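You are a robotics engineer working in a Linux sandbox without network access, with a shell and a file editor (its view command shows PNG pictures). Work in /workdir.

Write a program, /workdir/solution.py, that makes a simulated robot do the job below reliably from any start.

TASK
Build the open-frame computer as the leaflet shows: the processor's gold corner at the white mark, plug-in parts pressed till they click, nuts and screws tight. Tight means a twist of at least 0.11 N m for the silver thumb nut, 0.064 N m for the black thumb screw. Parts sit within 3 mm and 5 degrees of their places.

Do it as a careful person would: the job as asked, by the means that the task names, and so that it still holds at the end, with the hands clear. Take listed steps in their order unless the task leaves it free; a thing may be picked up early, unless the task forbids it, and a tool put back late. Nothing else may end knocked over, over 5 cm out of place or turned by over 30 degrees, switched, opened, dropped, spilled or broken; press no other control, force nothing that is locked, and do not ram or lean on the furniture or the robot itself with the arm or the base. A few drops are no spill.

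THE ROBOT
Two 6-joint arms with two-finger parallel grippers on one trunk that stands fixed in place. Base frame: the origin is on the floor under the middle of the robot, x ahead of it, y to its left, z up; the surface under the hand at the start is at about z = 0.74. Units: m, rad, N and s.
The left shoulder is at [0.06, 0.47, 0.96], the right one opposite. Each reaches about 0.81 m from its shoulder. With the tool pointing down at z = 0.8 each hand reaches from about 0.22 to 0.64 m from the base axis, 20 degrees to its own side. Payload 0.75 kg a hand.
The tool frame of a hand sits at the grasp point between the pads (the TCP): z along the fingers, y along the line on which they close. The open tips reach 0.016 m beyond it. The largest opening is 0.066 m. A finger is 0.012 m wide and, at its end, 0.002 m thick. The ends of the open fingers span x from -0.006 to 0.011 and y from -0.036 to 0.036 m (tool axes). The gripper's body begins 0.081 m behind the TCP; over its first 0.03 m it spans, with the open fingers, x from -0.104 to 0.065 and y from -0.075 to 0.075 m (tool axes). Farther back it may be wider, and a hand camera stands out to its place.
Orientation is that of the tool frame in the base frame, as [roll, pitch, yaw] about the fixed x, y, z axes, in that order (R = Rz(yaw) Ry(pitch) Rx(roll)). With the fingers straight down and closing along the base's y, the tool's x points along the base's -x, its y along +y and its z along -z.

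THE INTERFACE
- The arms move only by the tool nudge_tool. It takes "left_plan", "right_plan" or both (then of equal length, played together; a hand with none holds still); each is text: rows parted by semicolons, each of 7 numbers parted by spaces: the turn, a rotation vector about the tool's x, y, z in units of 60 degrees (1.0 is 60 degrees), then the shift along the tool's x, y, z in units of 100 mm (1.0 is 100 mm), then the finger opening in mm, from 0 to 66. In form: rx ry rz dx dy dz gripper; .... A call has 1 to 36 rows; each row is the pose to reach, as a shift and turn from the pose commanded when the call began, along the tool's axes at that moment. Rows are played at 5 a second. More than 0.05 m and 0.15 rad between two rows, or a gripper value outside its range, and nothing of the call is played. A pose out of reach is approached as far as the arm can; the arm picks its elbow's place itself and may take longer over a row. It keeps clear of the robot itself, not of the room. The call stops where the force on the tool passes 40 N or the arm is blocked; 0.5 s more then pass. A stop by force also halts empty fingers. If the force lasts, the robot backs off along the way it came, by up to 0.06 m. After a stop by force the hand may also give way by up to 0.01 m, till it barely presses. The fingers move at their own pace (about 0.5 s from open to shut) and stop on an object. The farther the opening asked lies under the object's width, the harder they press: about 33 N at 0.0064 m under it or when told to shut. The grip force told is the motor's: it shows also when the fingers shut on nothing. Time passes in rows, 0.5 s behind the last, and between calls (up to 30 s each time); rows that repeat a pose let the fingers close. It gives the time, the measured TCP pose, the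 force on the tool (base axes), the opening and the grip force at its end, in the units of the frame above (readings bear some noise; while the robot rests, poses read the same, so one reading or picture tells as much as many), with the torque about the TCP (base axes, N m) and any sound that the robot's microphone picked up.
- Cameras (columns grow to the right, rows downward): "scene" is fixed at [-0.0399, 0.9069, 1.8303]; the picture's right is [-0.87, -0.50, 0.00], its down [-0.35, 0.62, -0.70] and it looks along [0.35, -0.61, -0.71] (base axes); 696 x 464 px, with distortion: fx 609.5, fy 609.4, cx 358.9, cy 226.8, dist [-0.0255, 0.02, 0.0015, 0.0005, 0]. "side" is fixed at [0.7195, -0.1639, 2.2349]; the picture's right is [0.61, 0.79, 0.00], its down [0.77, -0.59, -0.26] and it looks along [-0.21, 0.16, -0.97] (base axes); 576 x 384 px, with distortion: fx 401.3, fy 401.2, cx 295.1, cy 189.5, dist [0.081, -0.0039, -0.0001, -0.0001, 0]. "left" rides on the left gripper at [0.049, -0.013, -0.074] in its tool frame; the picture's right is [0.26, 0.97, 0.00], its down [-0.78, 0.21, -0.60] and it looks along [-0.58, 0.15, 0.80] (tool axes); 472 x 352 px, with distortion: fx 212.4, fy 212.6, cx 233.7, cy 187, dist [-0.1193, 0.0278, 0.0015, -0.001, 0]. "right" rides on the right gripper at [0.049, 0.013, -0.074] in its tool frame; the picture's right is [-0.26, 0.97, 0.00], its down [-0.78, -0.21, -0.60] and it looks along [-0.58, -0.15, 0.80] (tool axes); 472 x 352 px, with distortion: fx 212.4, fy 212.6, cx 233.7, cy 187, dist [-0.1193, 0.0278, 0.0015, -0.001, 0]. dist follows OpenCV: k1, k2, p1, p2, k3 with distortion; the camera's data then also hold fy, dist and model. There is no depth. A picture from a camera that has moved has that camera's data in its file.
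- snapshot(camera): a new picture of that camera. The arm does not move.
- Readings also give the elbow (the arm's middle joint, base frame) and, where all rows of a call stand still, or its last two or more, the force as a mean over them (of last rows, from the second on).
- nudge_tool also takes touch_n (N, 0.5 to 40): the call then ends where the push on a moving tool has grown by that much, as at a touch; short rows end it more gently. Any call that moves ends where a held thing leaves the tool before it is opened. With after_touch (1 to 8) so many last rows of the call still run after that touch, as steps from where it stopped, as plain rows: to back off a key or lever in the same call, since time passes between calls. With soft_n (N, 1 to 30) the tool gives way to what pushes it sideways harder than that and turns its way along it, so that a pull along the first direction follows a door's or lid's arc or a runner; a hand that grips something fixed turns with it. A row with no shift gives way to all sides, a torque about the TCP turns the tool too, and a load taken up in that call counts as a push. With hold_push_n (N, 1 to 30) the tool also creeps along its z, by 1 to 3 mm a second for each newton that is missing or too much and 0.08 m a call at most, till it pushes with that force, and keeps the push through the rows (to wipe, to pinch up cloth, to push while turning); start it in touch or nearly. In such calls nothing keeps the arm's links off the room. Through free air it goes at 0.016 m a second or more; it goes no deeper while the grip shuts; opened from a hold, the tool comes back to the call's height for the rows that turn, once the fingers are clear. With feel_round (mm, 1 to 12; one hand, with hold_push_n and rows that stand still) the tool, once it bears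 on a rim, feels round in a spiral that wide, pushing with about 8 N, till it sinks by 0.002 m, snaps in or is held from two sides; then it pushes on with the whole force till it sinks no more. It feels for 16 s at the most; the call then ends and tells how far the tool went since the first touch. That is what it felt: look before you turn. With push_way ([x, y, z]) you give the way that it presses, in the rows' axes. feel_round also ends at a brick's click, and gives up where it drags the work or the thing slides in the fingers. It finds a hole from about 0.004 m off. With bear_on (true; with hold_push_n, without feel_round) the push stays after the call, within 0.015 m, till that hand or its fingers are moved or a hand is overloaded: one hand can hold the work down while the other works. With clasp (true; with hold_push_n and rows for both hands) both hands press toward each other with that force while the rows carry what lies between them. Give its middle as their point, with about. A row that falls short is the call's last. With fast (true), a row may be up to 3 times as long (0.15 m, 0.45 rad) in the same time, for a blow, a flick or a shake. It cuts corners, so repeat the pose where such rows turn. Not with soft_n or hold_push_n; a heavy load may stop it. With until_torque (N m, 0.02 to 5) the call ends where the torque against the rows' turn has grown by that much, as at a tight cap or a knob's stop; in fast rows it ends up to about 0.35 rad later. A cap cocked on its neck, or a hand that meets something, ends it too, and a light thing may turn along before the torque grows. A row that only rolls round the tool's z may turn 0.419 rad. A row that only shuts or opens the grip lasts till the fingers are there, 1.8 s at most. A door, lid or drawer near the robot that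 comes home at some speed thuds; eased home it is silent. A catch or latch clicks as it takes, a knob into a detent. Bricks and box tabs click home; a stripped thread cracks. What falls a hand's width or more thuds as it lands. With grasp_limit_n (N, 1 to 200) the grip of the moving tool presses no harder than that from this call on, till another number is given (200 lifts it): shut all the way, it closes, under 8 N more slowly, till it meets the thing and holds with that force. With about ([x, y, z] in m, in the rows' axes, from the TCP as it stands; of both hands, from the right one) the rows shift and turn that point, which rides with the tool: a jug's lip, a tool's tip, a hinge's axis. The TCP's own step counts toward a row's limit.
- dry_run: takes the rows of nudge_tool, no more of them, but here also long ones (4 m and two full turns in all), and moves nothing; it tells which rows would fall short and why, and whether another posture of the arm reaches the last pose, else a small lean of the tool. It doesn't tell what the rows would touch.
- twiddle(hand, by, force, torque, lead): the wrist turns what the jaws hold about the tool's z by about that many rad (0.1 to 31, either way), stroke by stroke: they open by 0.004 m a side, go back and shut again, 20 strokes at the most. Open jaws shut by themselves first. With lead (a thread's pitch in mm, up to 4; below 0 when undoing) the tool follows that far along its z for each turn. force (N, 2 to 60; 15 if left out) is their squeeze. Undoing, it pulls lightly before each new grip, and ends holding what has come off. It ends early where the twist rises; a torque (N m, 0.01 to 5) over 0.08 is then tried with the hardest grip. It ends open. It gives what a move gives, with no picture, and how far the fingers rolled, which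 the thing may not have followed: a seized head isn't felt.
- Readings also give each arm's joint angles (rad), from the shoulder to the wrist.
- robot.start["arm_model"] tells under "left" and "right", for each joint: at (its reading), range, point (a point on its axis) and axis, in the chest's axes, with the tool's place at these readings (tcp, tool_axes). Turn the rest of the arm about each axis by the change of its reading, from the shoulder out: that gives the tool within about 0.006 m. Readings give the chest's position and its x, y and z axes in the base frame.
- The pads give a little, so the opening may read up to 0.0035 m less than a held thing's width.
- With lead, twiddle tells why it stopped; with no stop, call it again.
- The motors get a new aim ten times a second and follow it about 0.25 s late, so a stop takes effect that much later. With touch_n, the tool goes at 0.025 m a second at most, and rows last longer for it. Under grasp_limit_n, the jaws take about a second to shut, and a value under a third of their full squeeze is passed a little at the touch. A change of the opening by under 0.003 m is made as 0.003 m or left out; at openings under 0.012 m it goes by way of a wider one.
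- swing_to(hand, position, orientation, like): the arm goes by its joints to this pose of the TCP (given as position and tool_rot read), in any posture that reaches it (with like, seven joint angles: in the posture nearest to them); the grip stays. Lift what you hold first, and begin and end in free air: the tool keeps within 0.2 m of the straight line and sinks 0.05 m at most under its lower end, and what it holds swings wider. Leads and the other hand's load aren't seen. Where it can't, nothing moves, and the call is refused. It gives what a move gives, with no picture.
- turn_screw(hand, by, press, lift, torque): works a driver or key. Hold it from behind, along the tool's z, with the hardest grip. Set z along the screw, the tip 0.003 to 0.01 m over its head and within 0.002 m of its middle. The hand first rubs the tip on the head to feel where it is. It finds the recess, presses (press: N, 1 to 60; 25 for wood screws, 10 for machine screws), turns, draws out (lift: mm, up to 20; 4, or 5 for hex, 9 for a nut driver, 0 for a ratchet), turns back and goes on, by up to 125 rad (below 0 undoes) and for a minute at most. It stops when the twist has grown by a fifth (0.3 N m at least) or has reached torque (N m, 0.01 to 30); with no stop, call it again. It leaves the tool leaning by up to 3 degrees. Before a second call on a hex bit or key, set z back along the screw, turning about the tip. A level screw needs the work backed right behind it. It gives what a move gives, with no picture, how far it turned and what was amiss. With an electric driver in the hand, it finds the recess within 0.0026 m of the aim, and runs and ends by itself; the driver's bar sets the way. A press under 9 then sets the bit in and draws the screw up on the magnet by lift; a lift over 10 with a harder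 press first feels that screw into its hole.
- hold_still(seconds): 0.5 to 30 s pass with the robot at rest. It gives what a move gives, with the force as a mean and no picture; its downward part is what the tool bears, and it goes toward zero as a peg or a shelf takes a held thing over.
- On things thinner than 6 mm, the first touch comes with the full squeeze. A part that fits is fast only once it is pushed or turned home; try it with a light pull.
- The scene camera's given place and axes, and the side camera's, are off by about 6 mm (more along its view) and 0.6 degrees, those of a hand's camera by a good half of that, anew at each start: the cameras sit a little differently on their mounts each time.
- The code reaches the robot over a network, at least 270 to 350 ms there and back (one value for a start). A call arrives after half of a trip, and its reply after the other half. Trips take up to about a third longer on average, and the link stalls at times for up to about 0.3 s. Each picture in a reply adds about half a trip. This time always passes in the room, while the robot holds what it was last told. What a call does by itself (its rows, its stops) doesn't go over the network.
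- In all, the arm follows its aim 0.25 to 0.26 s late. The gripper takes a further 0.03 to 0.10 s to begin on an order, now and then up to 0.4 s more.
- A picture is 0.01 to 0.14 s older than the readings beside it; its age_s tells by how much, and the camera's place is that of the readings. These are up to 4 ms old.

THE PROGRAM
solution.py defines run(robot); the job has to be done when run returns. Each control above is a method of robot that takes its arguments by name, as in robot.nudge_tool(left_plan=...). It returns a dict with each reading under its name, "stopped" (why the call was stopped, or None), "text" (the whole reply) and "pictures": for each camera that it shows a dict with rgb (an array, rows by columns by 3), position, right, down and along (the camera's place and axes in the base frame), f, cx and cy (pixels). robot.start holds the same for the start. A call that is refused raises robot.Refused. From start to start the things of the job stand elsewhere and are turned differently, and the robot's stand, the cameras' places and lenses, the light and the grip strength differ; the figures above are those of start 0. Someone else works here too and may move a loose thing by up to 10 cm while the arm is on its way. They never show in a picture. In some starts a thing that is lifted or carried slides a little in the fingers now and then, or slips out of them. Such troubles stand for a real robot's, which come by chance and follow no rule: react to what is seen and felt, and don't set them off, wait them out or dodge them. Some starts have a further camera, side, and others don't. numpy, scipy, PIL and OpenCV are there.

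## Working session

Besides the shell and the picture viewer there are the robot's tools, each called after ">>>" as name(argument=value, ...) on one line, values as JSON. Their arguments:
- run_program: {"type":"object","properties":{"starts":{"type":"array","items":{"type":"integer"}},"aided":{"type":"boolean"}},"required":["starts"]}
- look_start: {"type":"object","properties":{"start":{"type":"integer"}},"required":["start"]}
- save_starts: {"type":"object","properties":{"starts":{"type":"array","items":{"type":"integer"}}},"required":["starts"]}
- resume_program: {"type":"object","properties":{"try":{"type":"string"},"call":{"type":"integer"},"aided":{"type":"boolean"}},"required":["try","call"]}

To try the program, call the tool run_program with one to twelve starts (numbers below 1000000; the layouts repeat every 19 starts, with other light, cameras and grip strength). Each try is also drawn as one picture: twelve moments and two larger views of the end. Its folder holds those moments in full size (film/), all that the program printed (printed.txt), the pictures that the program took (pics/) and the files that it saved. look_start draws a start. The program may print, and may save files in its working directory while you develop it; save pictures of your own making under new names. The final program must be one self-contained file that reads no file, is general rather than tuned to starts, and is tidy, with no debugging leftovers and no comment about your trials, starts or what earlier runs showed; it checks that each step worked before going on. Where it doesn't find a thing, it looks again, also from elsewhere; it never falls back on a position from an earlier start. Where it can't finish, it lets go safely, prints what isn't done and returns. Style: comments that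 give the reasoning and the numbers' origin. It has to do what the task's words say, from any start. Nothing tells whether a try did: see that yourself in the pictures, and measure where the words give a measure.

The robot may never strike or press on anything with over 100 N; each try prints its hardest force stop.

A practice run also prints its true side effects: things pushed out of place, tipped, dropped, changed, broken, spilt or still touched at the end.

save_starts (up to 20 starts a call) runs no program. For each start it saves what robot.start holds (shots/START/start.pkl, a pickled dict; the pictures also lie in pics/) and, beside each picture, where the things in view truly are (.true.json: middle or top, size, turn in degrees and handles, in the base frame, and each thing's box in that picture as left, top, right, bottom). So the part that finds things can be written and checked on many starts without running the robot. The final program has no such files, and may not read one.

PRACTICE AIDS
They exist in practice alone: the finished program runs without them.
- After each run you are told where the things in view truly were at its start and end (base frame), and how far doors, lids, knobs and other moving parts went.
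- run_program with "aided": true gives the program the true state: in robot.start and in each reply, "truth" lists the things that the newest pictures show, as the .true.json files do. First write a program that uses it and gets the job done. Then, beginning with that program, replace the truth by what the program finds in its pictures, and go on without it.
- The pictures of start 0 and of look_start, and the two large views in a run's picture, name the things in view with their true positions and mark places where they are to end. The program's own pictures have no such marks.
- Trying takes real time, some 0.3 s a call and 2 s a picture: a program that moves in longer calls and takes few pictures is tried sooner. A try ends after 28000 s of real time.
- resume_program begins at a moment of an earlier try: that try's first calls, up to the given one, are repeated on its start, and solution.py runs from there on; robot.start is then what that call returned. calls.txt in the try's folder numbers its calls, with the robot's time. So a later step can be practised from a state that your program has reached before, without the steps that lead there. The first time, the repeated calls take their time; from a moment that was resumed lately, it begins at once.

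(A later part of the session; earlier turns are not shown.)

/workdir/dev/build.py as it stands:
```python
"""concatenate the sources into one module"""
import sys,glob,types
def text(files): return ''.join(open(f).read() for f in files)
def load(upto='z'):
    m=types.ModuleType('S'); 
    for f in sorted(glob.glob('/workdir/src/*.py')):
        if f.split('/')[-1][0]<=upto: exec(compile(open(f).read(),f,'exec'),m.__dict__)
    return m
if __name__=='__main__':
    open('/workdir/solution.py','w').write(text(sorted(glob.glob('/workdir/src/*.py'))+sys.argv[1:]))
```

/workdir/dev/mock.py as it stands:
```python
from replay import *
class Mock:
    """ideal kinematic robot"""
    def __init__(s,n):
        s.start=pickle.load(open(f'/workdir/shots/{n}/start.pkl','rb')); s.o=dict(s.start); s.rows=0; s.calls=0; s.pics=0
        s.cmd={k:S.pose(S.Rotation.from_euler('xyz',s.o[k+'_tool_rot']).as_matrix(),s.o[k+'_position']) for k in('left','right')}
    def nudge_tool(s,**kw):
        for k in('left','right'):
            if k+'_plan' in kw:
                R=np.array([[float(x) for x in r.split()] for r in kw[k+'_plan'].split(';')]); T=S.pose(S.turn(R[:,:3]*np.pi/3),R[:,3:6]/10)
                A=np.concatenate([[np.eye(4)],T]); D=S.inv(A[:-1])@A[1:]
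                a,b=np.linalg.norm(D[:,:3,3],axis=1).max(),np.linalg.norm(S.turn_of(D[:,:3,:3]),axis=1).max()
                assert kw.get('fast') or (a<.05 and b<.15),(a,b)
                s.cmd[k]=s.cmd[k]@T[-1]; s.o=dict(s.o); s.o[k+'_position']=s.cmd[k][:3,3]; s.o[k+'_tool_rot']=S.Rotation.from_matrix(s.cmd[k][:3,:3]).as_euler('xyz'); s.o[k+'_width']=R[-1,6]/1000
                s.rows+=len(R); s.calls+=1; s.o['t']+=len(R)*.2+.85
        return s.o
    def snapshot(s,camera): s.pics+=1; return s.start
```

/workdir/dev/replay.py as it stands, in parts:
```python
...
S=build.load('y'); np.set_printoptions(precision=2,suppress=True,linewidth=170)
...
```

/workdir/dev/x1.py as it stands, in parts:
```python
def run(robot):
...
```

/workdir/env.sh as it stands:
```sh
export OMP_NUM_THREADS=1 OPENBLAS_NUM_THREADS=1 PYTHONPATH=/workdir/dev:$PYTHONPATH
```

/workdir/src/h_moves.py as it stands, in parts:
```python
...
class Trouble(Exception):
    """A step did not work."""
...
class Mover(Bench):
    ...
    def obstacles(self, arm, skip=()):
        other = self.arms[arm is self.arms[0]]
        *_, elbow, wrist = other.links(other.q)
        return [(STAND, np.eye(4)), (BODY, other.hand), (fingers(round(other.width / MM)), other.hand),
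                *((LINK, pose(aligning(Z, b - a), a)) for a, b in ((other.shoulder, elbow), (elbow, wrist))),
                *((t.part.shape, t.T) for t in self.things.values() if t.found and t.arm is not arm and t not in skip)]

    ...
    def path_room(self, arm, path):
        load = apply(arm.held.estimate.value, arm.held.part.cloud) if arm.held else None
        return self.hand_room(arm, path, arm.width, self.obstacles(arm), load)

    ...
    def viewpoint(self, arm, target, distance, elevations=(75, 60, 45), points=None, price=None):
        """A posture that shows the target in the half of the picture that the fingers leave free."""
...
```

```bash
cd /workdir; cat src/h_moves.py dev/x1.py; cat /tmp/t7.py
```

```text
# ----------------------------------------------------------------------------------------------
# Moving about: what is free, a way there, and rows that the soft joints follow closely.
# ----------------------------------------------------------------------------------------------

class Trouble(Exception):
    """A step did not work."""


LINK = Shape(rod('hand', (0, 0), 38, (-30, 330), sides=8))


@functools.lru_cache(maxsize=8)
def hand_cloud(opening_mm):
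    """Points on the hand, each with the room that it needs: the fingertips none, the far parts more."""
    finger = Shape(FINGER + PAD)
    tip, root = finger.cloud(4 * MM), finger.cloud(10 * MM)
    one = np.vstack([tip[tip[:, 2] > 0], root[root[:, 2] <= 0]]) + Y * opening_mm / 2 * MM
    points = np.vstack([one, one * [1, -1, 1], BODY.cloud(22 * MM)])
    return points, np.clip(-points[:, 2] * 0.06, 0, 8 * MM)


def effort(q):
    """A price for a posture: the arm is clumsy with a nearly straight elbow or wrist, and near its limits."""
    leeway = np.minimum(q - Arm.LOW, Arm.HIGH - q)
    return np.where(leeway.min(-1) > 0, np.exp(-np.maximum(leeway, 0) / 0.25) @ [1, 1, 1.5, 1, 1.5, 1], np.inf)


def travel(a, b):
    """About how many seconds lie between two postures."""
    return (np.abs(b - a) * [2.2, 2, 1.6, 1.4, 1.4, 1.4]).max(-1)


class Mover(Bench):
    SAFE = 18 * MM  # the room kept on the way, where the ends allow it

    def __init__(self, robot):
        super().__init__(robot)
        self.floor = TABLE + 0.15  # nothing on the bench is taller; lowered once the bench has been seen

    def obstacles(self, arm, skip=()):
        other = self.arms[arm is self.arms[0]]
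        *_, elbow, wrist = other.links(other.q)
        return [(STAND, np.eye(4)), (BODY, other.hand), (fingers(round(other.width / MM)), other.hand),
                *((LINK, pose(aligning(Z, b - a), a)) for a, b in ((other.shoulder, elbow), (elbow, wrist))),
                *((t.part.shape, t.T) for t in self.things.values() if t.found and t.arm is not arm and t not in skip)]

    def room(self, points, needs, obstacles):
        """For each set of points: the least gap, less what each point needs, to the table and the obstacles."""
        flat = points.reshape(-1, 3).astype(np.float32)
        # There may be a wall beyond the ends of the stand.
        gap = np.minimum(np.minimum(flat[:, 2] - self.floor, 0.635 - np.abs(flat[:, 1])), Shape.REACH)
        for shape, T in obstacles:
            corners = apply(T, shape.outline)
            low, high = corners.min(0) - Shape.REACH, corners.max(0) + Shape.REACH
            near = np.nonzero(flat[:, 2] < high[2])[0]
            near = near[((flat[near] > low) & (flat[near] < high)).all(1)]
            if len(near):
                gap[near] = np.minimum(gap[near], shape.gap(apply(inv(T), flat[near])))
        return (gap.reshape(points.shape[:-1]) - needs).min(-1)

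    def hand_room(self, arm, q, opening, obstacles, load=None):
        """The same for the arm in each of these postures; load is more points that ride with the hand."""
        points, needs = hand_cloud(round(opening / MM))
        if load is not None:
            points, needs = np.vstack([points, load]), np.r_[needs, np.zeros(len(load))]
        points = apply(arm.hand_at(q), points)
        *_, elbow, wrist = arm.links(q)
        forearm = elbow[:, None] + np.linspace(0.3, 1, 8)[:, None] * (wrist - elbow)[:, None]
        # The hand must also miss its own upper arm.
        upper = (elbow - arm.shoulder)[:, None]
        offset = points[:, ::4] - arm.shoulder
        along = np.clip((offset * upper).sum(2, keepdims=True) / arm.UPPER ** 2, 0, 1)
        return np.minimum.reduce([self.room(points, needs, obstacles), self.room(forearm, 0, obstacles) * 3 - 60 * MM,
                                  np.linalg.norm(offset - along * upper, axis=2).min(1) - 60 * MM])

    def path_room(self, arm, path):
        load = apply(arm.held.estimate.value, arm.held.part.cloud) if arm.held else None
        return self.hand_room(arm, path, arm.width, self.obstacles(arm), load)

    @staticmethod
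    def through(postures, seconds=0.06):
        """Postures close together along straight lines in the joints."""
        return np.vstack([postures[:1]] + [np.linspace(a, b, int(travel(a, b) / seconds) + 2)[1:]
                                           for a, b in zip(postures, postures[1:])])

    def is_free(self, arm, postures, end_rooms):
        for seconds in (0.35, 0.06):
            path = self.through(postures, seconds)
            gone = np.r_[0, np.cumsum(travel(path[:-1], path[1:]))] * 0.03
            wanted = np.minimum(np.minimum(end_rooms[0] + gone, end_rooms[1] + gone[-1] - gone) - 2 * MM, self.SAFE)
            if (self.path_room(arm, path) < wanted).any():
                return False
        return True

    @staticmethod
    def raised(arm, q, height):
        """The same pose higher up, and nearer to the shoulder as far as the reach calls for."""
        T = moved(arm.fk(q), Z * height)
        inward = unit((arm.shoulder - T[:3, 3]) * [1, 1, 0])
        options = arm.ik(moved(T, np.arange(0, 0.2, 0.01)[:, None] * inward))
        return np.clip(options[np.argmax(options[:, 2] > arm.LOW[2])], arm.LOW, arm.HIGH)

    def route(self, arm, goal):
        """Postures to pass on a free way to the goal: straight, else over the top, else by a random detour."""
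        end_rooms = self.path_room(arm, np.array([arm.q, goal]))
        if self.is_free(arm, [arm.q, goal], end_rooms):
            return [arm.q, goal]
        ways = [[arm.q, self.raised(arm, arm.q, a), self.raised(arm, goal, b), goal]
                for a, b in itertools.product((0, 0.03, 0.07, 0.12, 0.2), repeat=2)]
        ways.sort(key=lambda way: travel(np.array(way[:-1]), np.array(way[1:])).sum())
        for _ in range(60):
            a, b = self.raised(arm, arm.q, RANDOM.uniform(0, 0.2)), self.raised(arm, goal, RANDOM.uniform(0, 0.2))
            middle = self.raised(arm, (a + b) / 2 + RANDOM.normal(size=6) * [0.4, 0.2, 0.2, 0.5, 0.4, 0.5], RANDOM.uniform(0, 0.2))
            ways.append([arm.q, a, middle, b, goal])
        for way in ways:
            if self.is_free(arm, way, end_rooms):
                return way
        raise Trouble('no free way for the arm')

    def follow(self, arm, path, speeds, opening=None, wobble=0):
        """Plays a fine path at these speeds (m a row). Each joint is led by its friction in the way that it goes."""
        poses = arm.fk(path)
        shift = np.linalg.norm(np.diff(poses[:, :3, 3], axis=0), axis=1)
        angle = np.linalg.norm(turn_of(poses[1:, :3, :3] @ poses[:-1, :3, :3].swapaxes(1, 2)), axis=1)
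        time = np.maximum(np.maximum(shift / speeds, angle / np.minimum(0.11, speeds * 6)), travel(path[:-1], path[1:]) / 0.25)
        time = np.r_[0, np.cumsum(time + 1e-6)]
        ticks = np.linspace(0, time[-1], int(time[-1]) + 2)
        rows = np.stack([np.interp(ticks, time, joint) for joint in path.T], 1)
        lead = np.tanh(np.diff(rows, axis=0) / 1.5e-3) * np.abs(arm.FRICTION) * 0.75
        rows = [q - arm.sag(q) for q in rows[1:]]
        if wobble:
            rows = arm.wobbling(rows, wobble)
        else:
            rows = [*(rows + lead), rows[-1] + lead[-1], rows[-1]]
        return arm.play(rows, opening)

    def go(self, arm, goal, opening=None):
        """To a posture by a free way, slower where there is little room."""
        path = self.through(self.route(arm, goal))
        speeds = np.clip(self.path_room(arm, path)[1:] * 1.8, 10 * MM, 40 * MM)
        if not self.follow(arm, path, speeds, opening):
            raise Trouble('the arm was stopped on its way: ' + arm.reply['stopped'])

    def slide(self, arm, hand, speed=12 * MM, opening=None, wobble=0):
        """Takes the hand straight to a pose."""
        step = change(arm.hand, hand)
        shares = np.linspace(0, 1, 3 + int(norm(step[:3]) / (4 * MM) + norm(step[3:]) / 0.03))
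        path = arm.joints_for(changed(arm.hand, shares[:, None] * step))
        if arm.leeway(path).min() < -0.15:
            raise Trouble('a straight move is out of reach')
        return self.follow(arm, path, speed, opening, wobble)

    def viewpoint(self, arm, target, distance, elevations=(75, 60, 45), points=None, price=None):
        """A posture that shows the target in the half of the picture that the fingers leave free."""
        azimuth, elevation, roll = (a.ravel() * DEG for a in np.meshgrid(np.arange(0, 360, 20), elevations, np.arange(0, 360, 20)))
        R = spin(2, azimuth) @ spin(1, np.pi / 2 + elevation) @ spin(2, roll)
        cameras = pose(R @ aligning([0, -0.25, 1], Z), target - R[..., 2] * distance)
        q = arm.joints_for(cameras @ inv(arm.mount.value))
        cost = effort(q) + 0.3 * travel(arm.q, q) + 0.3 * (elevations[0] * DEG - elevation) + (price(cameras) if price else 0)
        obstacles, best = self.obstacles(arm), None
        for batch in np.array_split(np.argsort(cost)[:min(np.isfinite(cost).sum(), 240)], 8):
            for k in batch[self.path_room(arm, q[batch]) > 15 * MM] if len(batch) else ():
                hidden = 0 if points is None else self.hidden(cameras[k, :3, 3], points, obstacles)
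                if best is None or cost[k] + 4 * hidden < best[0]:
                    best = cost[k] + 4 * hidden, q[k]
            if best and best[0] < cost[batch[-1]]:
                break
        if best is None:
            raise Trouble('no place to look from')
        return best[1]

    @staticmethod
    def hidden(eye, points, obstacles):
        """The share of the points that an eye cannot see."""
        covered = np.zeros(len(points), bool)
        for shape, T in obstacles:
            hit, depth, *_ = shape.cast(apply(inv(T), eye), (points - eye) @ T[:3, :3])
            covered[hit[depth < 0.96]] = True
        return covered.mean()


def run(robot):
    import pickle
    B = Mover(robot); LOG = []; CT = []
    def snap(arm, tag, pic=None):
        pic = pic or robot.snapshot(camera=arm.side)['pictures'][arm.side]
        LOG.append(dict(tag=tag, side=arm.side, pic=pic, T=arm.reading(), w=arm.width, other=B.arms[arm is B.arms[0]].q))
    for arm in B.arms: snap(arm, 'start', robot.start['pictures'][arm.side])
    for arm in B.arms:
        for tag, tg, d, el in (('frame', (.41, .06), .36, (70, 60)), ('tray', (.41, .31), .36, (80, 70)), ('far', (.58, .38), .34, (60, 50)), ('near', (.28, .33), .27, (80, 70))):
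            q = B.viewpoint(arm, np.array([tg[0], tg[1] * arm.sign, TABLE]), d, el)
            B.go(arm, q); e0 = arm.q - q; snap(arm, tag)
            arm.play(arm.wobbling([q - arm.sag(q)] * 2, 1.6, 8))
            CT.append(dict(side=arm.side, q=q, e0=e0, e1=arm.q - q, sag=arm.sag(q), t=arm.reply['t'], stop=arm.reply['stopped'], text=arm.reply['text']))
    pickle.dump(LOG, open('log.pkl', 'wb')); pickle.dump(CT, open('ct.pkl', 'wb'))
    print('t', arm.reply['t'])
from mock import *
import os; os.chdir('/tmp')
exec(open('/workdir/dev/x1.py').read(),S.__dict__)
for n in (0,1,5):
    t=time.time(); M=Mock(n); S.run(M); print(time.time()-t,M.rows,M.calls)
for c in pickle.load(open('/tmp/ct.pkl','rb')): print(c['q'])
```

```bash
cd /workdir; cat dev/mock.py dev/replay.py dev/util.py dev/sheet.py dev/crop.py; cat show_true.py
```

```text
from replay import *
class Mock:
    """ideal kinematic robot"""
    def __init__(s,n):
        s.start=pickle.load(open(f'/workdir/shots/{n}/start.pkl','rb')); s.o=dict(s.start); s.rows=0; s.calls=0; s.pics=0
        s.cmd={k:S.pose(S.Rotation.from_euler('xyz',s.o[k+'_tool_rot']).as_matrix(),s.o[k+'_position']) for k in('left','right')}
    def nudge_tool(s,**kw):
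        for k in('left','right'):
            if k+'_plan' in kw:
                R=np.array([[float(x) for x in r.split()] for r in kw[k+'_plan'].split(';')]); T=S.pose(S.turn(R[:,:3]*np.pi/3),R[:,3:6]/10)
                A=np.concatenate([[np.eye(4)],T]); D=S.inv(A[:-1])@A[1:]
                a,b=np.linalg.norm(D[:,:3,3],axis=1).max(),np.linalg.norm(S.turn_of(D[:,:3,:3]),axis=1).max()
                assert kw.get('fast') or (a<.05 and b<.15),(a,b)
                s.cmd[k]=s.cmd[k]@T[-1]; s.o=dict(s.o); s.o[k+'_position']=s.cmd[k][:3,3]; s.o[k+'_tool_rot']=S.Rotation.from_matrix(s.cmd[k][:3,:3]).as_euler('xyz'); s.o[k+'_width']=R[-1,6]/1000
                s.rows+=len(R); s.calls+=1; s.o['t']+=len(R)*.2+.85
        return s.o
    def snapshot(s,camera): s.pics+=1; return s.start
import sys,time,pickle,glob,json; sys.path.insert(0,'/workdir/dev')
import build,numpy as np,cv2
from crop import log,save,sheet
S=build.load('y'); np.set_printoptions(precision=2,suppress=True,linewidth=170)
NAMES={'open computer frame':'frame','memory holder':'left tray','card holder':'right tray','red socket frame':'socket frame','silver thumb nut':'nut','gold heat shield':'heat shield','memory module':'memory','tower cooler':'cooler','cooler fan':'fan','black thumb screw':'screw','purple system disk':'disk'}
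def truth(s):
    th={}
    for f in sorted(glob.glob(f'/workdir/shots/{s%19}/pics/*.true.json')):
        for t in json.load(open(f))['things']: th[(t['name'],tuple(t['centre']))]=t
    out={}
    for (n,c),t in sorted(th.items()):
        k=NAMES.get(n,n); sh=S.PARTS[k].shape; R=S.rz(t['yaw']+90)@S.ry(-t['tilt'])
        if k in('nut','screw','memory'): k+=' 2' if k+' 1' in out else ' 1'
        out[k]=S.pose(R,np.array(c)-R@sh.centre)
        if 'tray' in k or k=='frame': out[k][2,3]=.74
    return out
class Fake:
    def __init__(s,n): s.start=pickle.load(open(f'/workdir/shots/{n}/start.pkl','rb'))
def reply(l):
    return {l['side']+'_tool_rot':S.Rotation.from_matrix(l['T'][:3,:3]).as_euler('xyz'),l['side']+'_position':l['T'][:3,3],l['side']+'_width':l['w']}
def overlay(v,names=None,sc=2,gam=1.4):
    im=(255*(v.rgb/255.)**(1/gam)).astype(np.uint8); im=cv2.resize(im,None,fx=sc,fy=sc,interpolation=cv2.INTER_CUBIC)
    for n in names or [n for n in v.scene if n not in('table','stand','other hand')]:
        e=S.Edges(v,n,v.scene[n][1],.5,3000)
        if e.count==0: continue
        t,su=e.targets(np.zeros(e.count),1.)
        for p,ok in zip(e.pixels,su/e.weight):
            x,y=((p+.5)*sc-.5).round().astype(int); im[y:y+2,x:x+2]=(0,255,255) if ok>.25 else (255,0,255)
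    return im
import sys,pickle,numpy as np,cv2
sys.path.insert(0,'/workdir/dev')
from kin import *
from sheet import sheet
np.set_printoptions(precision=3,suppress=True,linewidth=170)
def cam_pose(p): return pose(Rot.from_matrix(np.c_[p['right'], p['down'], p['along']]).as_matrix(), p['position'])
def proj(pic,Tc,P):
    X=(np.asarray(P,float)-Tc[:3,3])@Tc[:3,:3]
    z=np.maximum(X[...,2],1e-6); x=X[...,0]/z;y=X[...,1]/z
    k1,k2,p1,p2,k3=pic['dist']; r2=np.minimum(x*x+y*y,4); d=1+k1*r2+k2*r2*r2
    return np.stack([pic['f']*(x*d+2*p1*x*y+p2*(r2+2*x*x))+pic['cx'],pic['fy']*(y*d+p1*(r2+2*y*y)+2*p2*x*y)+pic['cy']],-1)
def ortho(pic,Tc,O,U,V,ur,vr,sc,grid=10,gam=1.3):
    """plane through O (m); U to the right, V up; ranges in mm; sc px/mm"""
    u=np.arange(ur[0],ur[1],1/sc); v=np.arange(vr[1],vr[0],-1/sc)
    P=np.array(O)+(u[None,:,None]*np.array(U)+v[:,None,None]*np.array(V))/1000
    m=proj(pic,Tc,P).astype(np.float32)
    im=cv2.remap(pic['rgb'],m[...,0],m[...,1],cv2.INTER_CUBIC)
    im=(255*(im/255.)**(1/gam)).astype(np.uint8)
    for a in range(int(np.ceil(ur[0]/grid)*grid),int(ur[1]),grid):
        for b in range(int(np.ceil(vr[0]/grid)*grid),int(vr[1]),grid):
            x=int((a-ur[0])*sc);y=int((vr[1]-b)*sc); cv2.circle(im,(x,y),1,(255,0,255) if (a%(5*grid) or b%(5*grid)) else (0,255,255),-1)
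        if a%(2*grid)==0: cv2.putText(im,str(a),(int((a-ur[0])*sc)-10,12),0,.4,(255,255,0),1)
    for b in range(int(np.ceil(vr[0]/grid)*grid),int(vr[1]),grid):
        if b%(2*grid)==0: cv2.putText(im,str(b),(0,int((vr[1]-b)*sc)+4),0,.4,(255,255,0),1)
    return im
def save(im,n='/tmp/a.png'): cv2.imwrite(n,im[...,::-1])
def plot(panels,out='/tmp/a.png',W=1500,H=220):
    """panels: list of (title, x, [ys])"""
    M=np.full((H*len(panels),W,3),255,np.uint8); C=[(200,0,0),(0,0,220),(0,150,0),(200,120,0),(150,0,150),(0,150,150)]
    for i,(t,x,ys) in enumerate(panels):
        x=np.array(x,float); lo=min(np.nanmin(y) for y in ys); hi=max(np.nanmax(y) for y in ys)+1e-9
        X=lambda a:int(50+(a-x.min())/(np.ptp(x)+1e-9)*(W-60)); Y=lambda b:int(i*H+H-12-(b-lo)/(hi-lo)*(H-30))
        st=10**np.floor(np.log10((hi-lo)/2)); st*=2 if (hi-lo)/st>10 else 1
        for g in np.arange(np.ceil(lo/st)*st,hi,st): cv2.line(M,(50,Y(g)),(W,Y(g)),(225,225,225)); cv2.putText(M,'%g'%round(g,4),(0,Y(g)+4),0,.4,(0,0,0))
        for y,c in zip(ys,C):
            P=np.array([(X(a),Y(b)) for a,b in zip(x,y) if np.isfinite(b)],np.int32); cv2.polylines(M,[P],False,c,1,cv2.LINE_AA)
            for p in P: cv2.circle(M,tuple(map(int,p)),2,c,-1)
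        cv2.putText(M,t,(60,i*H+14),0,.5,(0,0,0))
    save(M,out)
import pickle,sys,numpy as np,cv2
def sheet(ims,labels,out,cols=2,sc=2,rot=True,gain=1.0):
    h,w=ims[0].shape[:2]; rows=(len(ims)+cols-1)//cols
    M=np.zeros((int(h*sc)*rows,int(w*sc)*cols,3),np.uint8)
    for j,(im,l) in enumerate(zip(ims,labels)):
        if gain!=1: im=(255*(im/255.)**(1/gain)).astype(np.uint8)
        im=cv2.resize(im,(int(w*sc),int(h*sc)),interpolation=cv2.INTER_CUBIC)
        if rot: im=np.ascontiguousarray(im[::-1,::-1])
        cv2.putText(im,str(l),(4,16),0,.55,(255,255,0),1)
        M[(j//cols)*int(h*sc):(j//cols+1)*int(h*sc),(j%cols)*int(w*sc):(j%cols+1)*int(w*sc)]=im
    cv2.imwrite(out,M[...,::-1])
if __name__=='__main__':
    L=pickle.load(open(sys.argv[1],'rb')); idx=[int(a) for a in sys.argv[4:]]
    sheet([L[i]['pic']['rgb'] for i in idx],[f"{i} {L[i]['tag']}" for i in idx],'/tmp/a.png',int(sys.argv[2]),float(sys.argv[3]),gain=1.3)
import sys; sys.path.insert(0,'/workdir/dev')
from util import *
LOGS={}
def log(n):
    import glob
    if n not in LOGS: LOGS[n]=pickle.load(open(glob.glob(f'/workdir/runs/{n}/log.pkl')[0],'rb'))
    return LOGS[n]
def crops(items,box,sc,cols,gain=1.5,out='/tmp/a.png'):
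    x0,y0,x1,y1=box
    sheet([log(n)[i]['pic']['rgb'][y0:y1,x0:x1] for n,i in items],[f'{n[4:]} {i}' for n,i in items],out,cols,sc,gain=gain)
import json,glob,sys,collections
by=collections.defaultdict(list)
for s in range(19):
    things={}
    for f in sorted(glob.glob(f'shots/{s}/pics/*.true.json')):
        for t in json.load(open(f))['things']:
            things[(t['name'],tuple(t['centre']))]=t
    for k in sorted(things):
        by[k[0]].append((s,things[k]))
for n in sys.argv[1:]:
    print('==',n)
    for s,t in by[n]:
        print(s,*t['centre'],int(t['yaw']),t['tilt'],{a:b for a,b in t.items() if a not in('box','centre','yaw','tilt','size','name','foot_top_z')} or '')
print(list(by))
```

View /workdir/start0/pics/000_scene.png

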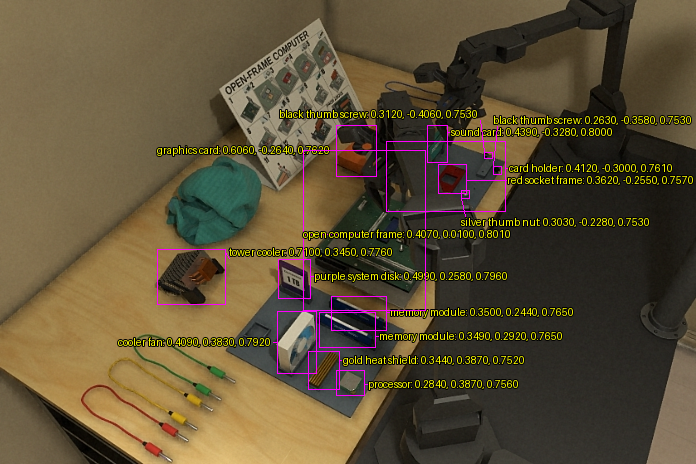

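```bash
cd /workdir; . ./env.sh; cat > /tmp/t7.py <<'E'
from mock import *
import os,traceback; os.chdir('/tmp')
exec(open('/workdir/dev/x1.py').read(),S.__dict__)
for n in range(19):
    t=time.time(); M=Mock(n)
    print(n,M.start['left_position'],M.start['right_position'],end=' ')
    try: S.run(M); print(time.time()-t,M.rows,M.calls)
    except Exception as e: print(e,M.calls)
E
python3 /tmp/t7.py
```

```text
0 [0.3289, 0.1305, 1.032] [0.3212, -0.1466, 1.0054] t 41.40000000000001
0.27791404724121094 139 16
1 [0.3524, 0.0164, 0.957] [0.3302, -0.401, 1.0437] t 42.20000000000002
0.2436237335205078 143 16
2 [0.3422, 0.0873, 1.0409] [0.4314, -0.3892, 1.0212] no place to look from 6
3 [0.362, 0.2093, 1.006] [0.3733, -0.1861, 0.9928] t 40.40000000000001
0.19827961921691895 134 16
4 [0.3475, 0.0621, 0.9994] [0.3438, -0.2375, 1.0701] no place to look from 6
5 [0.3515, -0.0143, 0.9562] [0.3295, -0.3751, 1.0506] no place to look from 6
6 [0.279, 0.0774, 1.0743] [0.3091, -0.1722, 1.0808] t 40.80000000000001
0.40289759635925293 136 16
7 [0.2795, 0.0769, 1.0494] [0.3646, -0.2041, 1.025] t 40.80000000000001
0.3072545528411865 136 16
8 [0.2771, 0.0836, 1.0826] [0.4299, -0.2966, 1.002] no place to look from 6
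9 [0.2835, 0.0575, 1.0468] [0.3, -0.1878, 1.0885] no place to look from 6
10 [0.3446, 0.0766, 1.0088] [0.3198, -0.1494, 1.0316] t 41.400000000000006
0.2886173725128174 139 16
11 [0.3372, 0.1048, 1.033] [0.3163, -0.1582, 1.038] no place to look from 6
12 [0.3283, 0.1317, 0.9864] [0.3155, -0.1589, 1.0239] t 40.80000000000001
0.20837712287902832 136 16
13 [0.3322, 0.1211, 0.9861] [0.3702, -0.1941, 1.0273] no place to look from 6
14 [0.3157, 0.1609, 1.085] [0.3773, -0.177, 1.0056] t 40.80000000000001
0.36621928215026855 136 16
15 [0.2724, 0.0999, 1.0793] [0.334, -0.113, 0.9928] no place to look from 6
16 [0.342, 0.0863, 0.9926] [0.4117, -0.2674, 0.9846] t 41.400000000000006
0.38283872604370117 139 16
17 [0.3228, 0.1443, 1.0065] [0.2671, -0.1101, 1.0614] t 40.80000000000001
0.4854867458343506 136 16
18 [0.3719, 0.1898, 0.9978] [0.3384, -0.0985, 1.0139] t 40.40000000000001
0.31640148162841797 134 16
```

```bash
cd /workdir; . ./env.sh; python3 - <<'E'
import re
s=open('src/h_moves.py').read()
old=s[s.index("        obstacles, best = self.obstacles(arm), None\n"):s.index("        if best is None:\n            raise Trouble('no place")]
new='''        obstacles, best = self.obstacles(arm), None
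        order = np.argsort(cost)[:np.isfinite(cost).sum()]
        for first in range(0, len(order), 30):
            batch = order[first:first + 30]
            for k in batch[self.path_room(arm, q[batch]) > 15 * MM]:
                hidden = 0 if points is None else self.hidden(cameras[k, :3, 3], points, obstacles)
                if best is None or cost[k] + 4 * hidden < best[0]:
                    best = cost[k] + 4 * hidden, q[k]
            if best and (best[0] < cost[batch[-1]] or first > 200):
                break
'''
open('src/h_moves.py','w').write(s.replace(old,new))
s=open('dev/x1.py').read()
s=s.replace("('near', (.28, .33), .27, (80, 70))","('near', (.29, .3), .3, (80, 70, 60)), ('near2', (.3, .3), .3, (55, 65))")
s=s.replace("q = B.viewpoint(arm, np.array([tg[0], tg[1] * arm.sign, TABLE]), d, el)","if tag == 'near2' and arm.sign > 0: continue\n            q = B.viewpoint(arm, np.array([tg[0], tg[1] * arm.sign, TABLE]), d, el)")
open('dev/x1.py','w').write(s)
E
python3 /tmp/t7.py | cut -c55-
```

```text
45.70000000000001

6.900000000000006

 46.10000000000001

5.100000000000016

 45.90000000000001

t 47.10000000000001

44.90000000000001

45.100000000000016

46.30000000000001

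.10000000000001

t 45.30000000000001

45.70000000000001

t 45.100000000000016

t 45.100000000000016

44.90000000000001

45.70000000000001

 45.70000000000001

t 45.100000000000016

t 45.100000000000016
```

```bash
cd /workdir; . ./env.sh; python3 dev/build.py dev/x1.py
```

```text
(no output)
```

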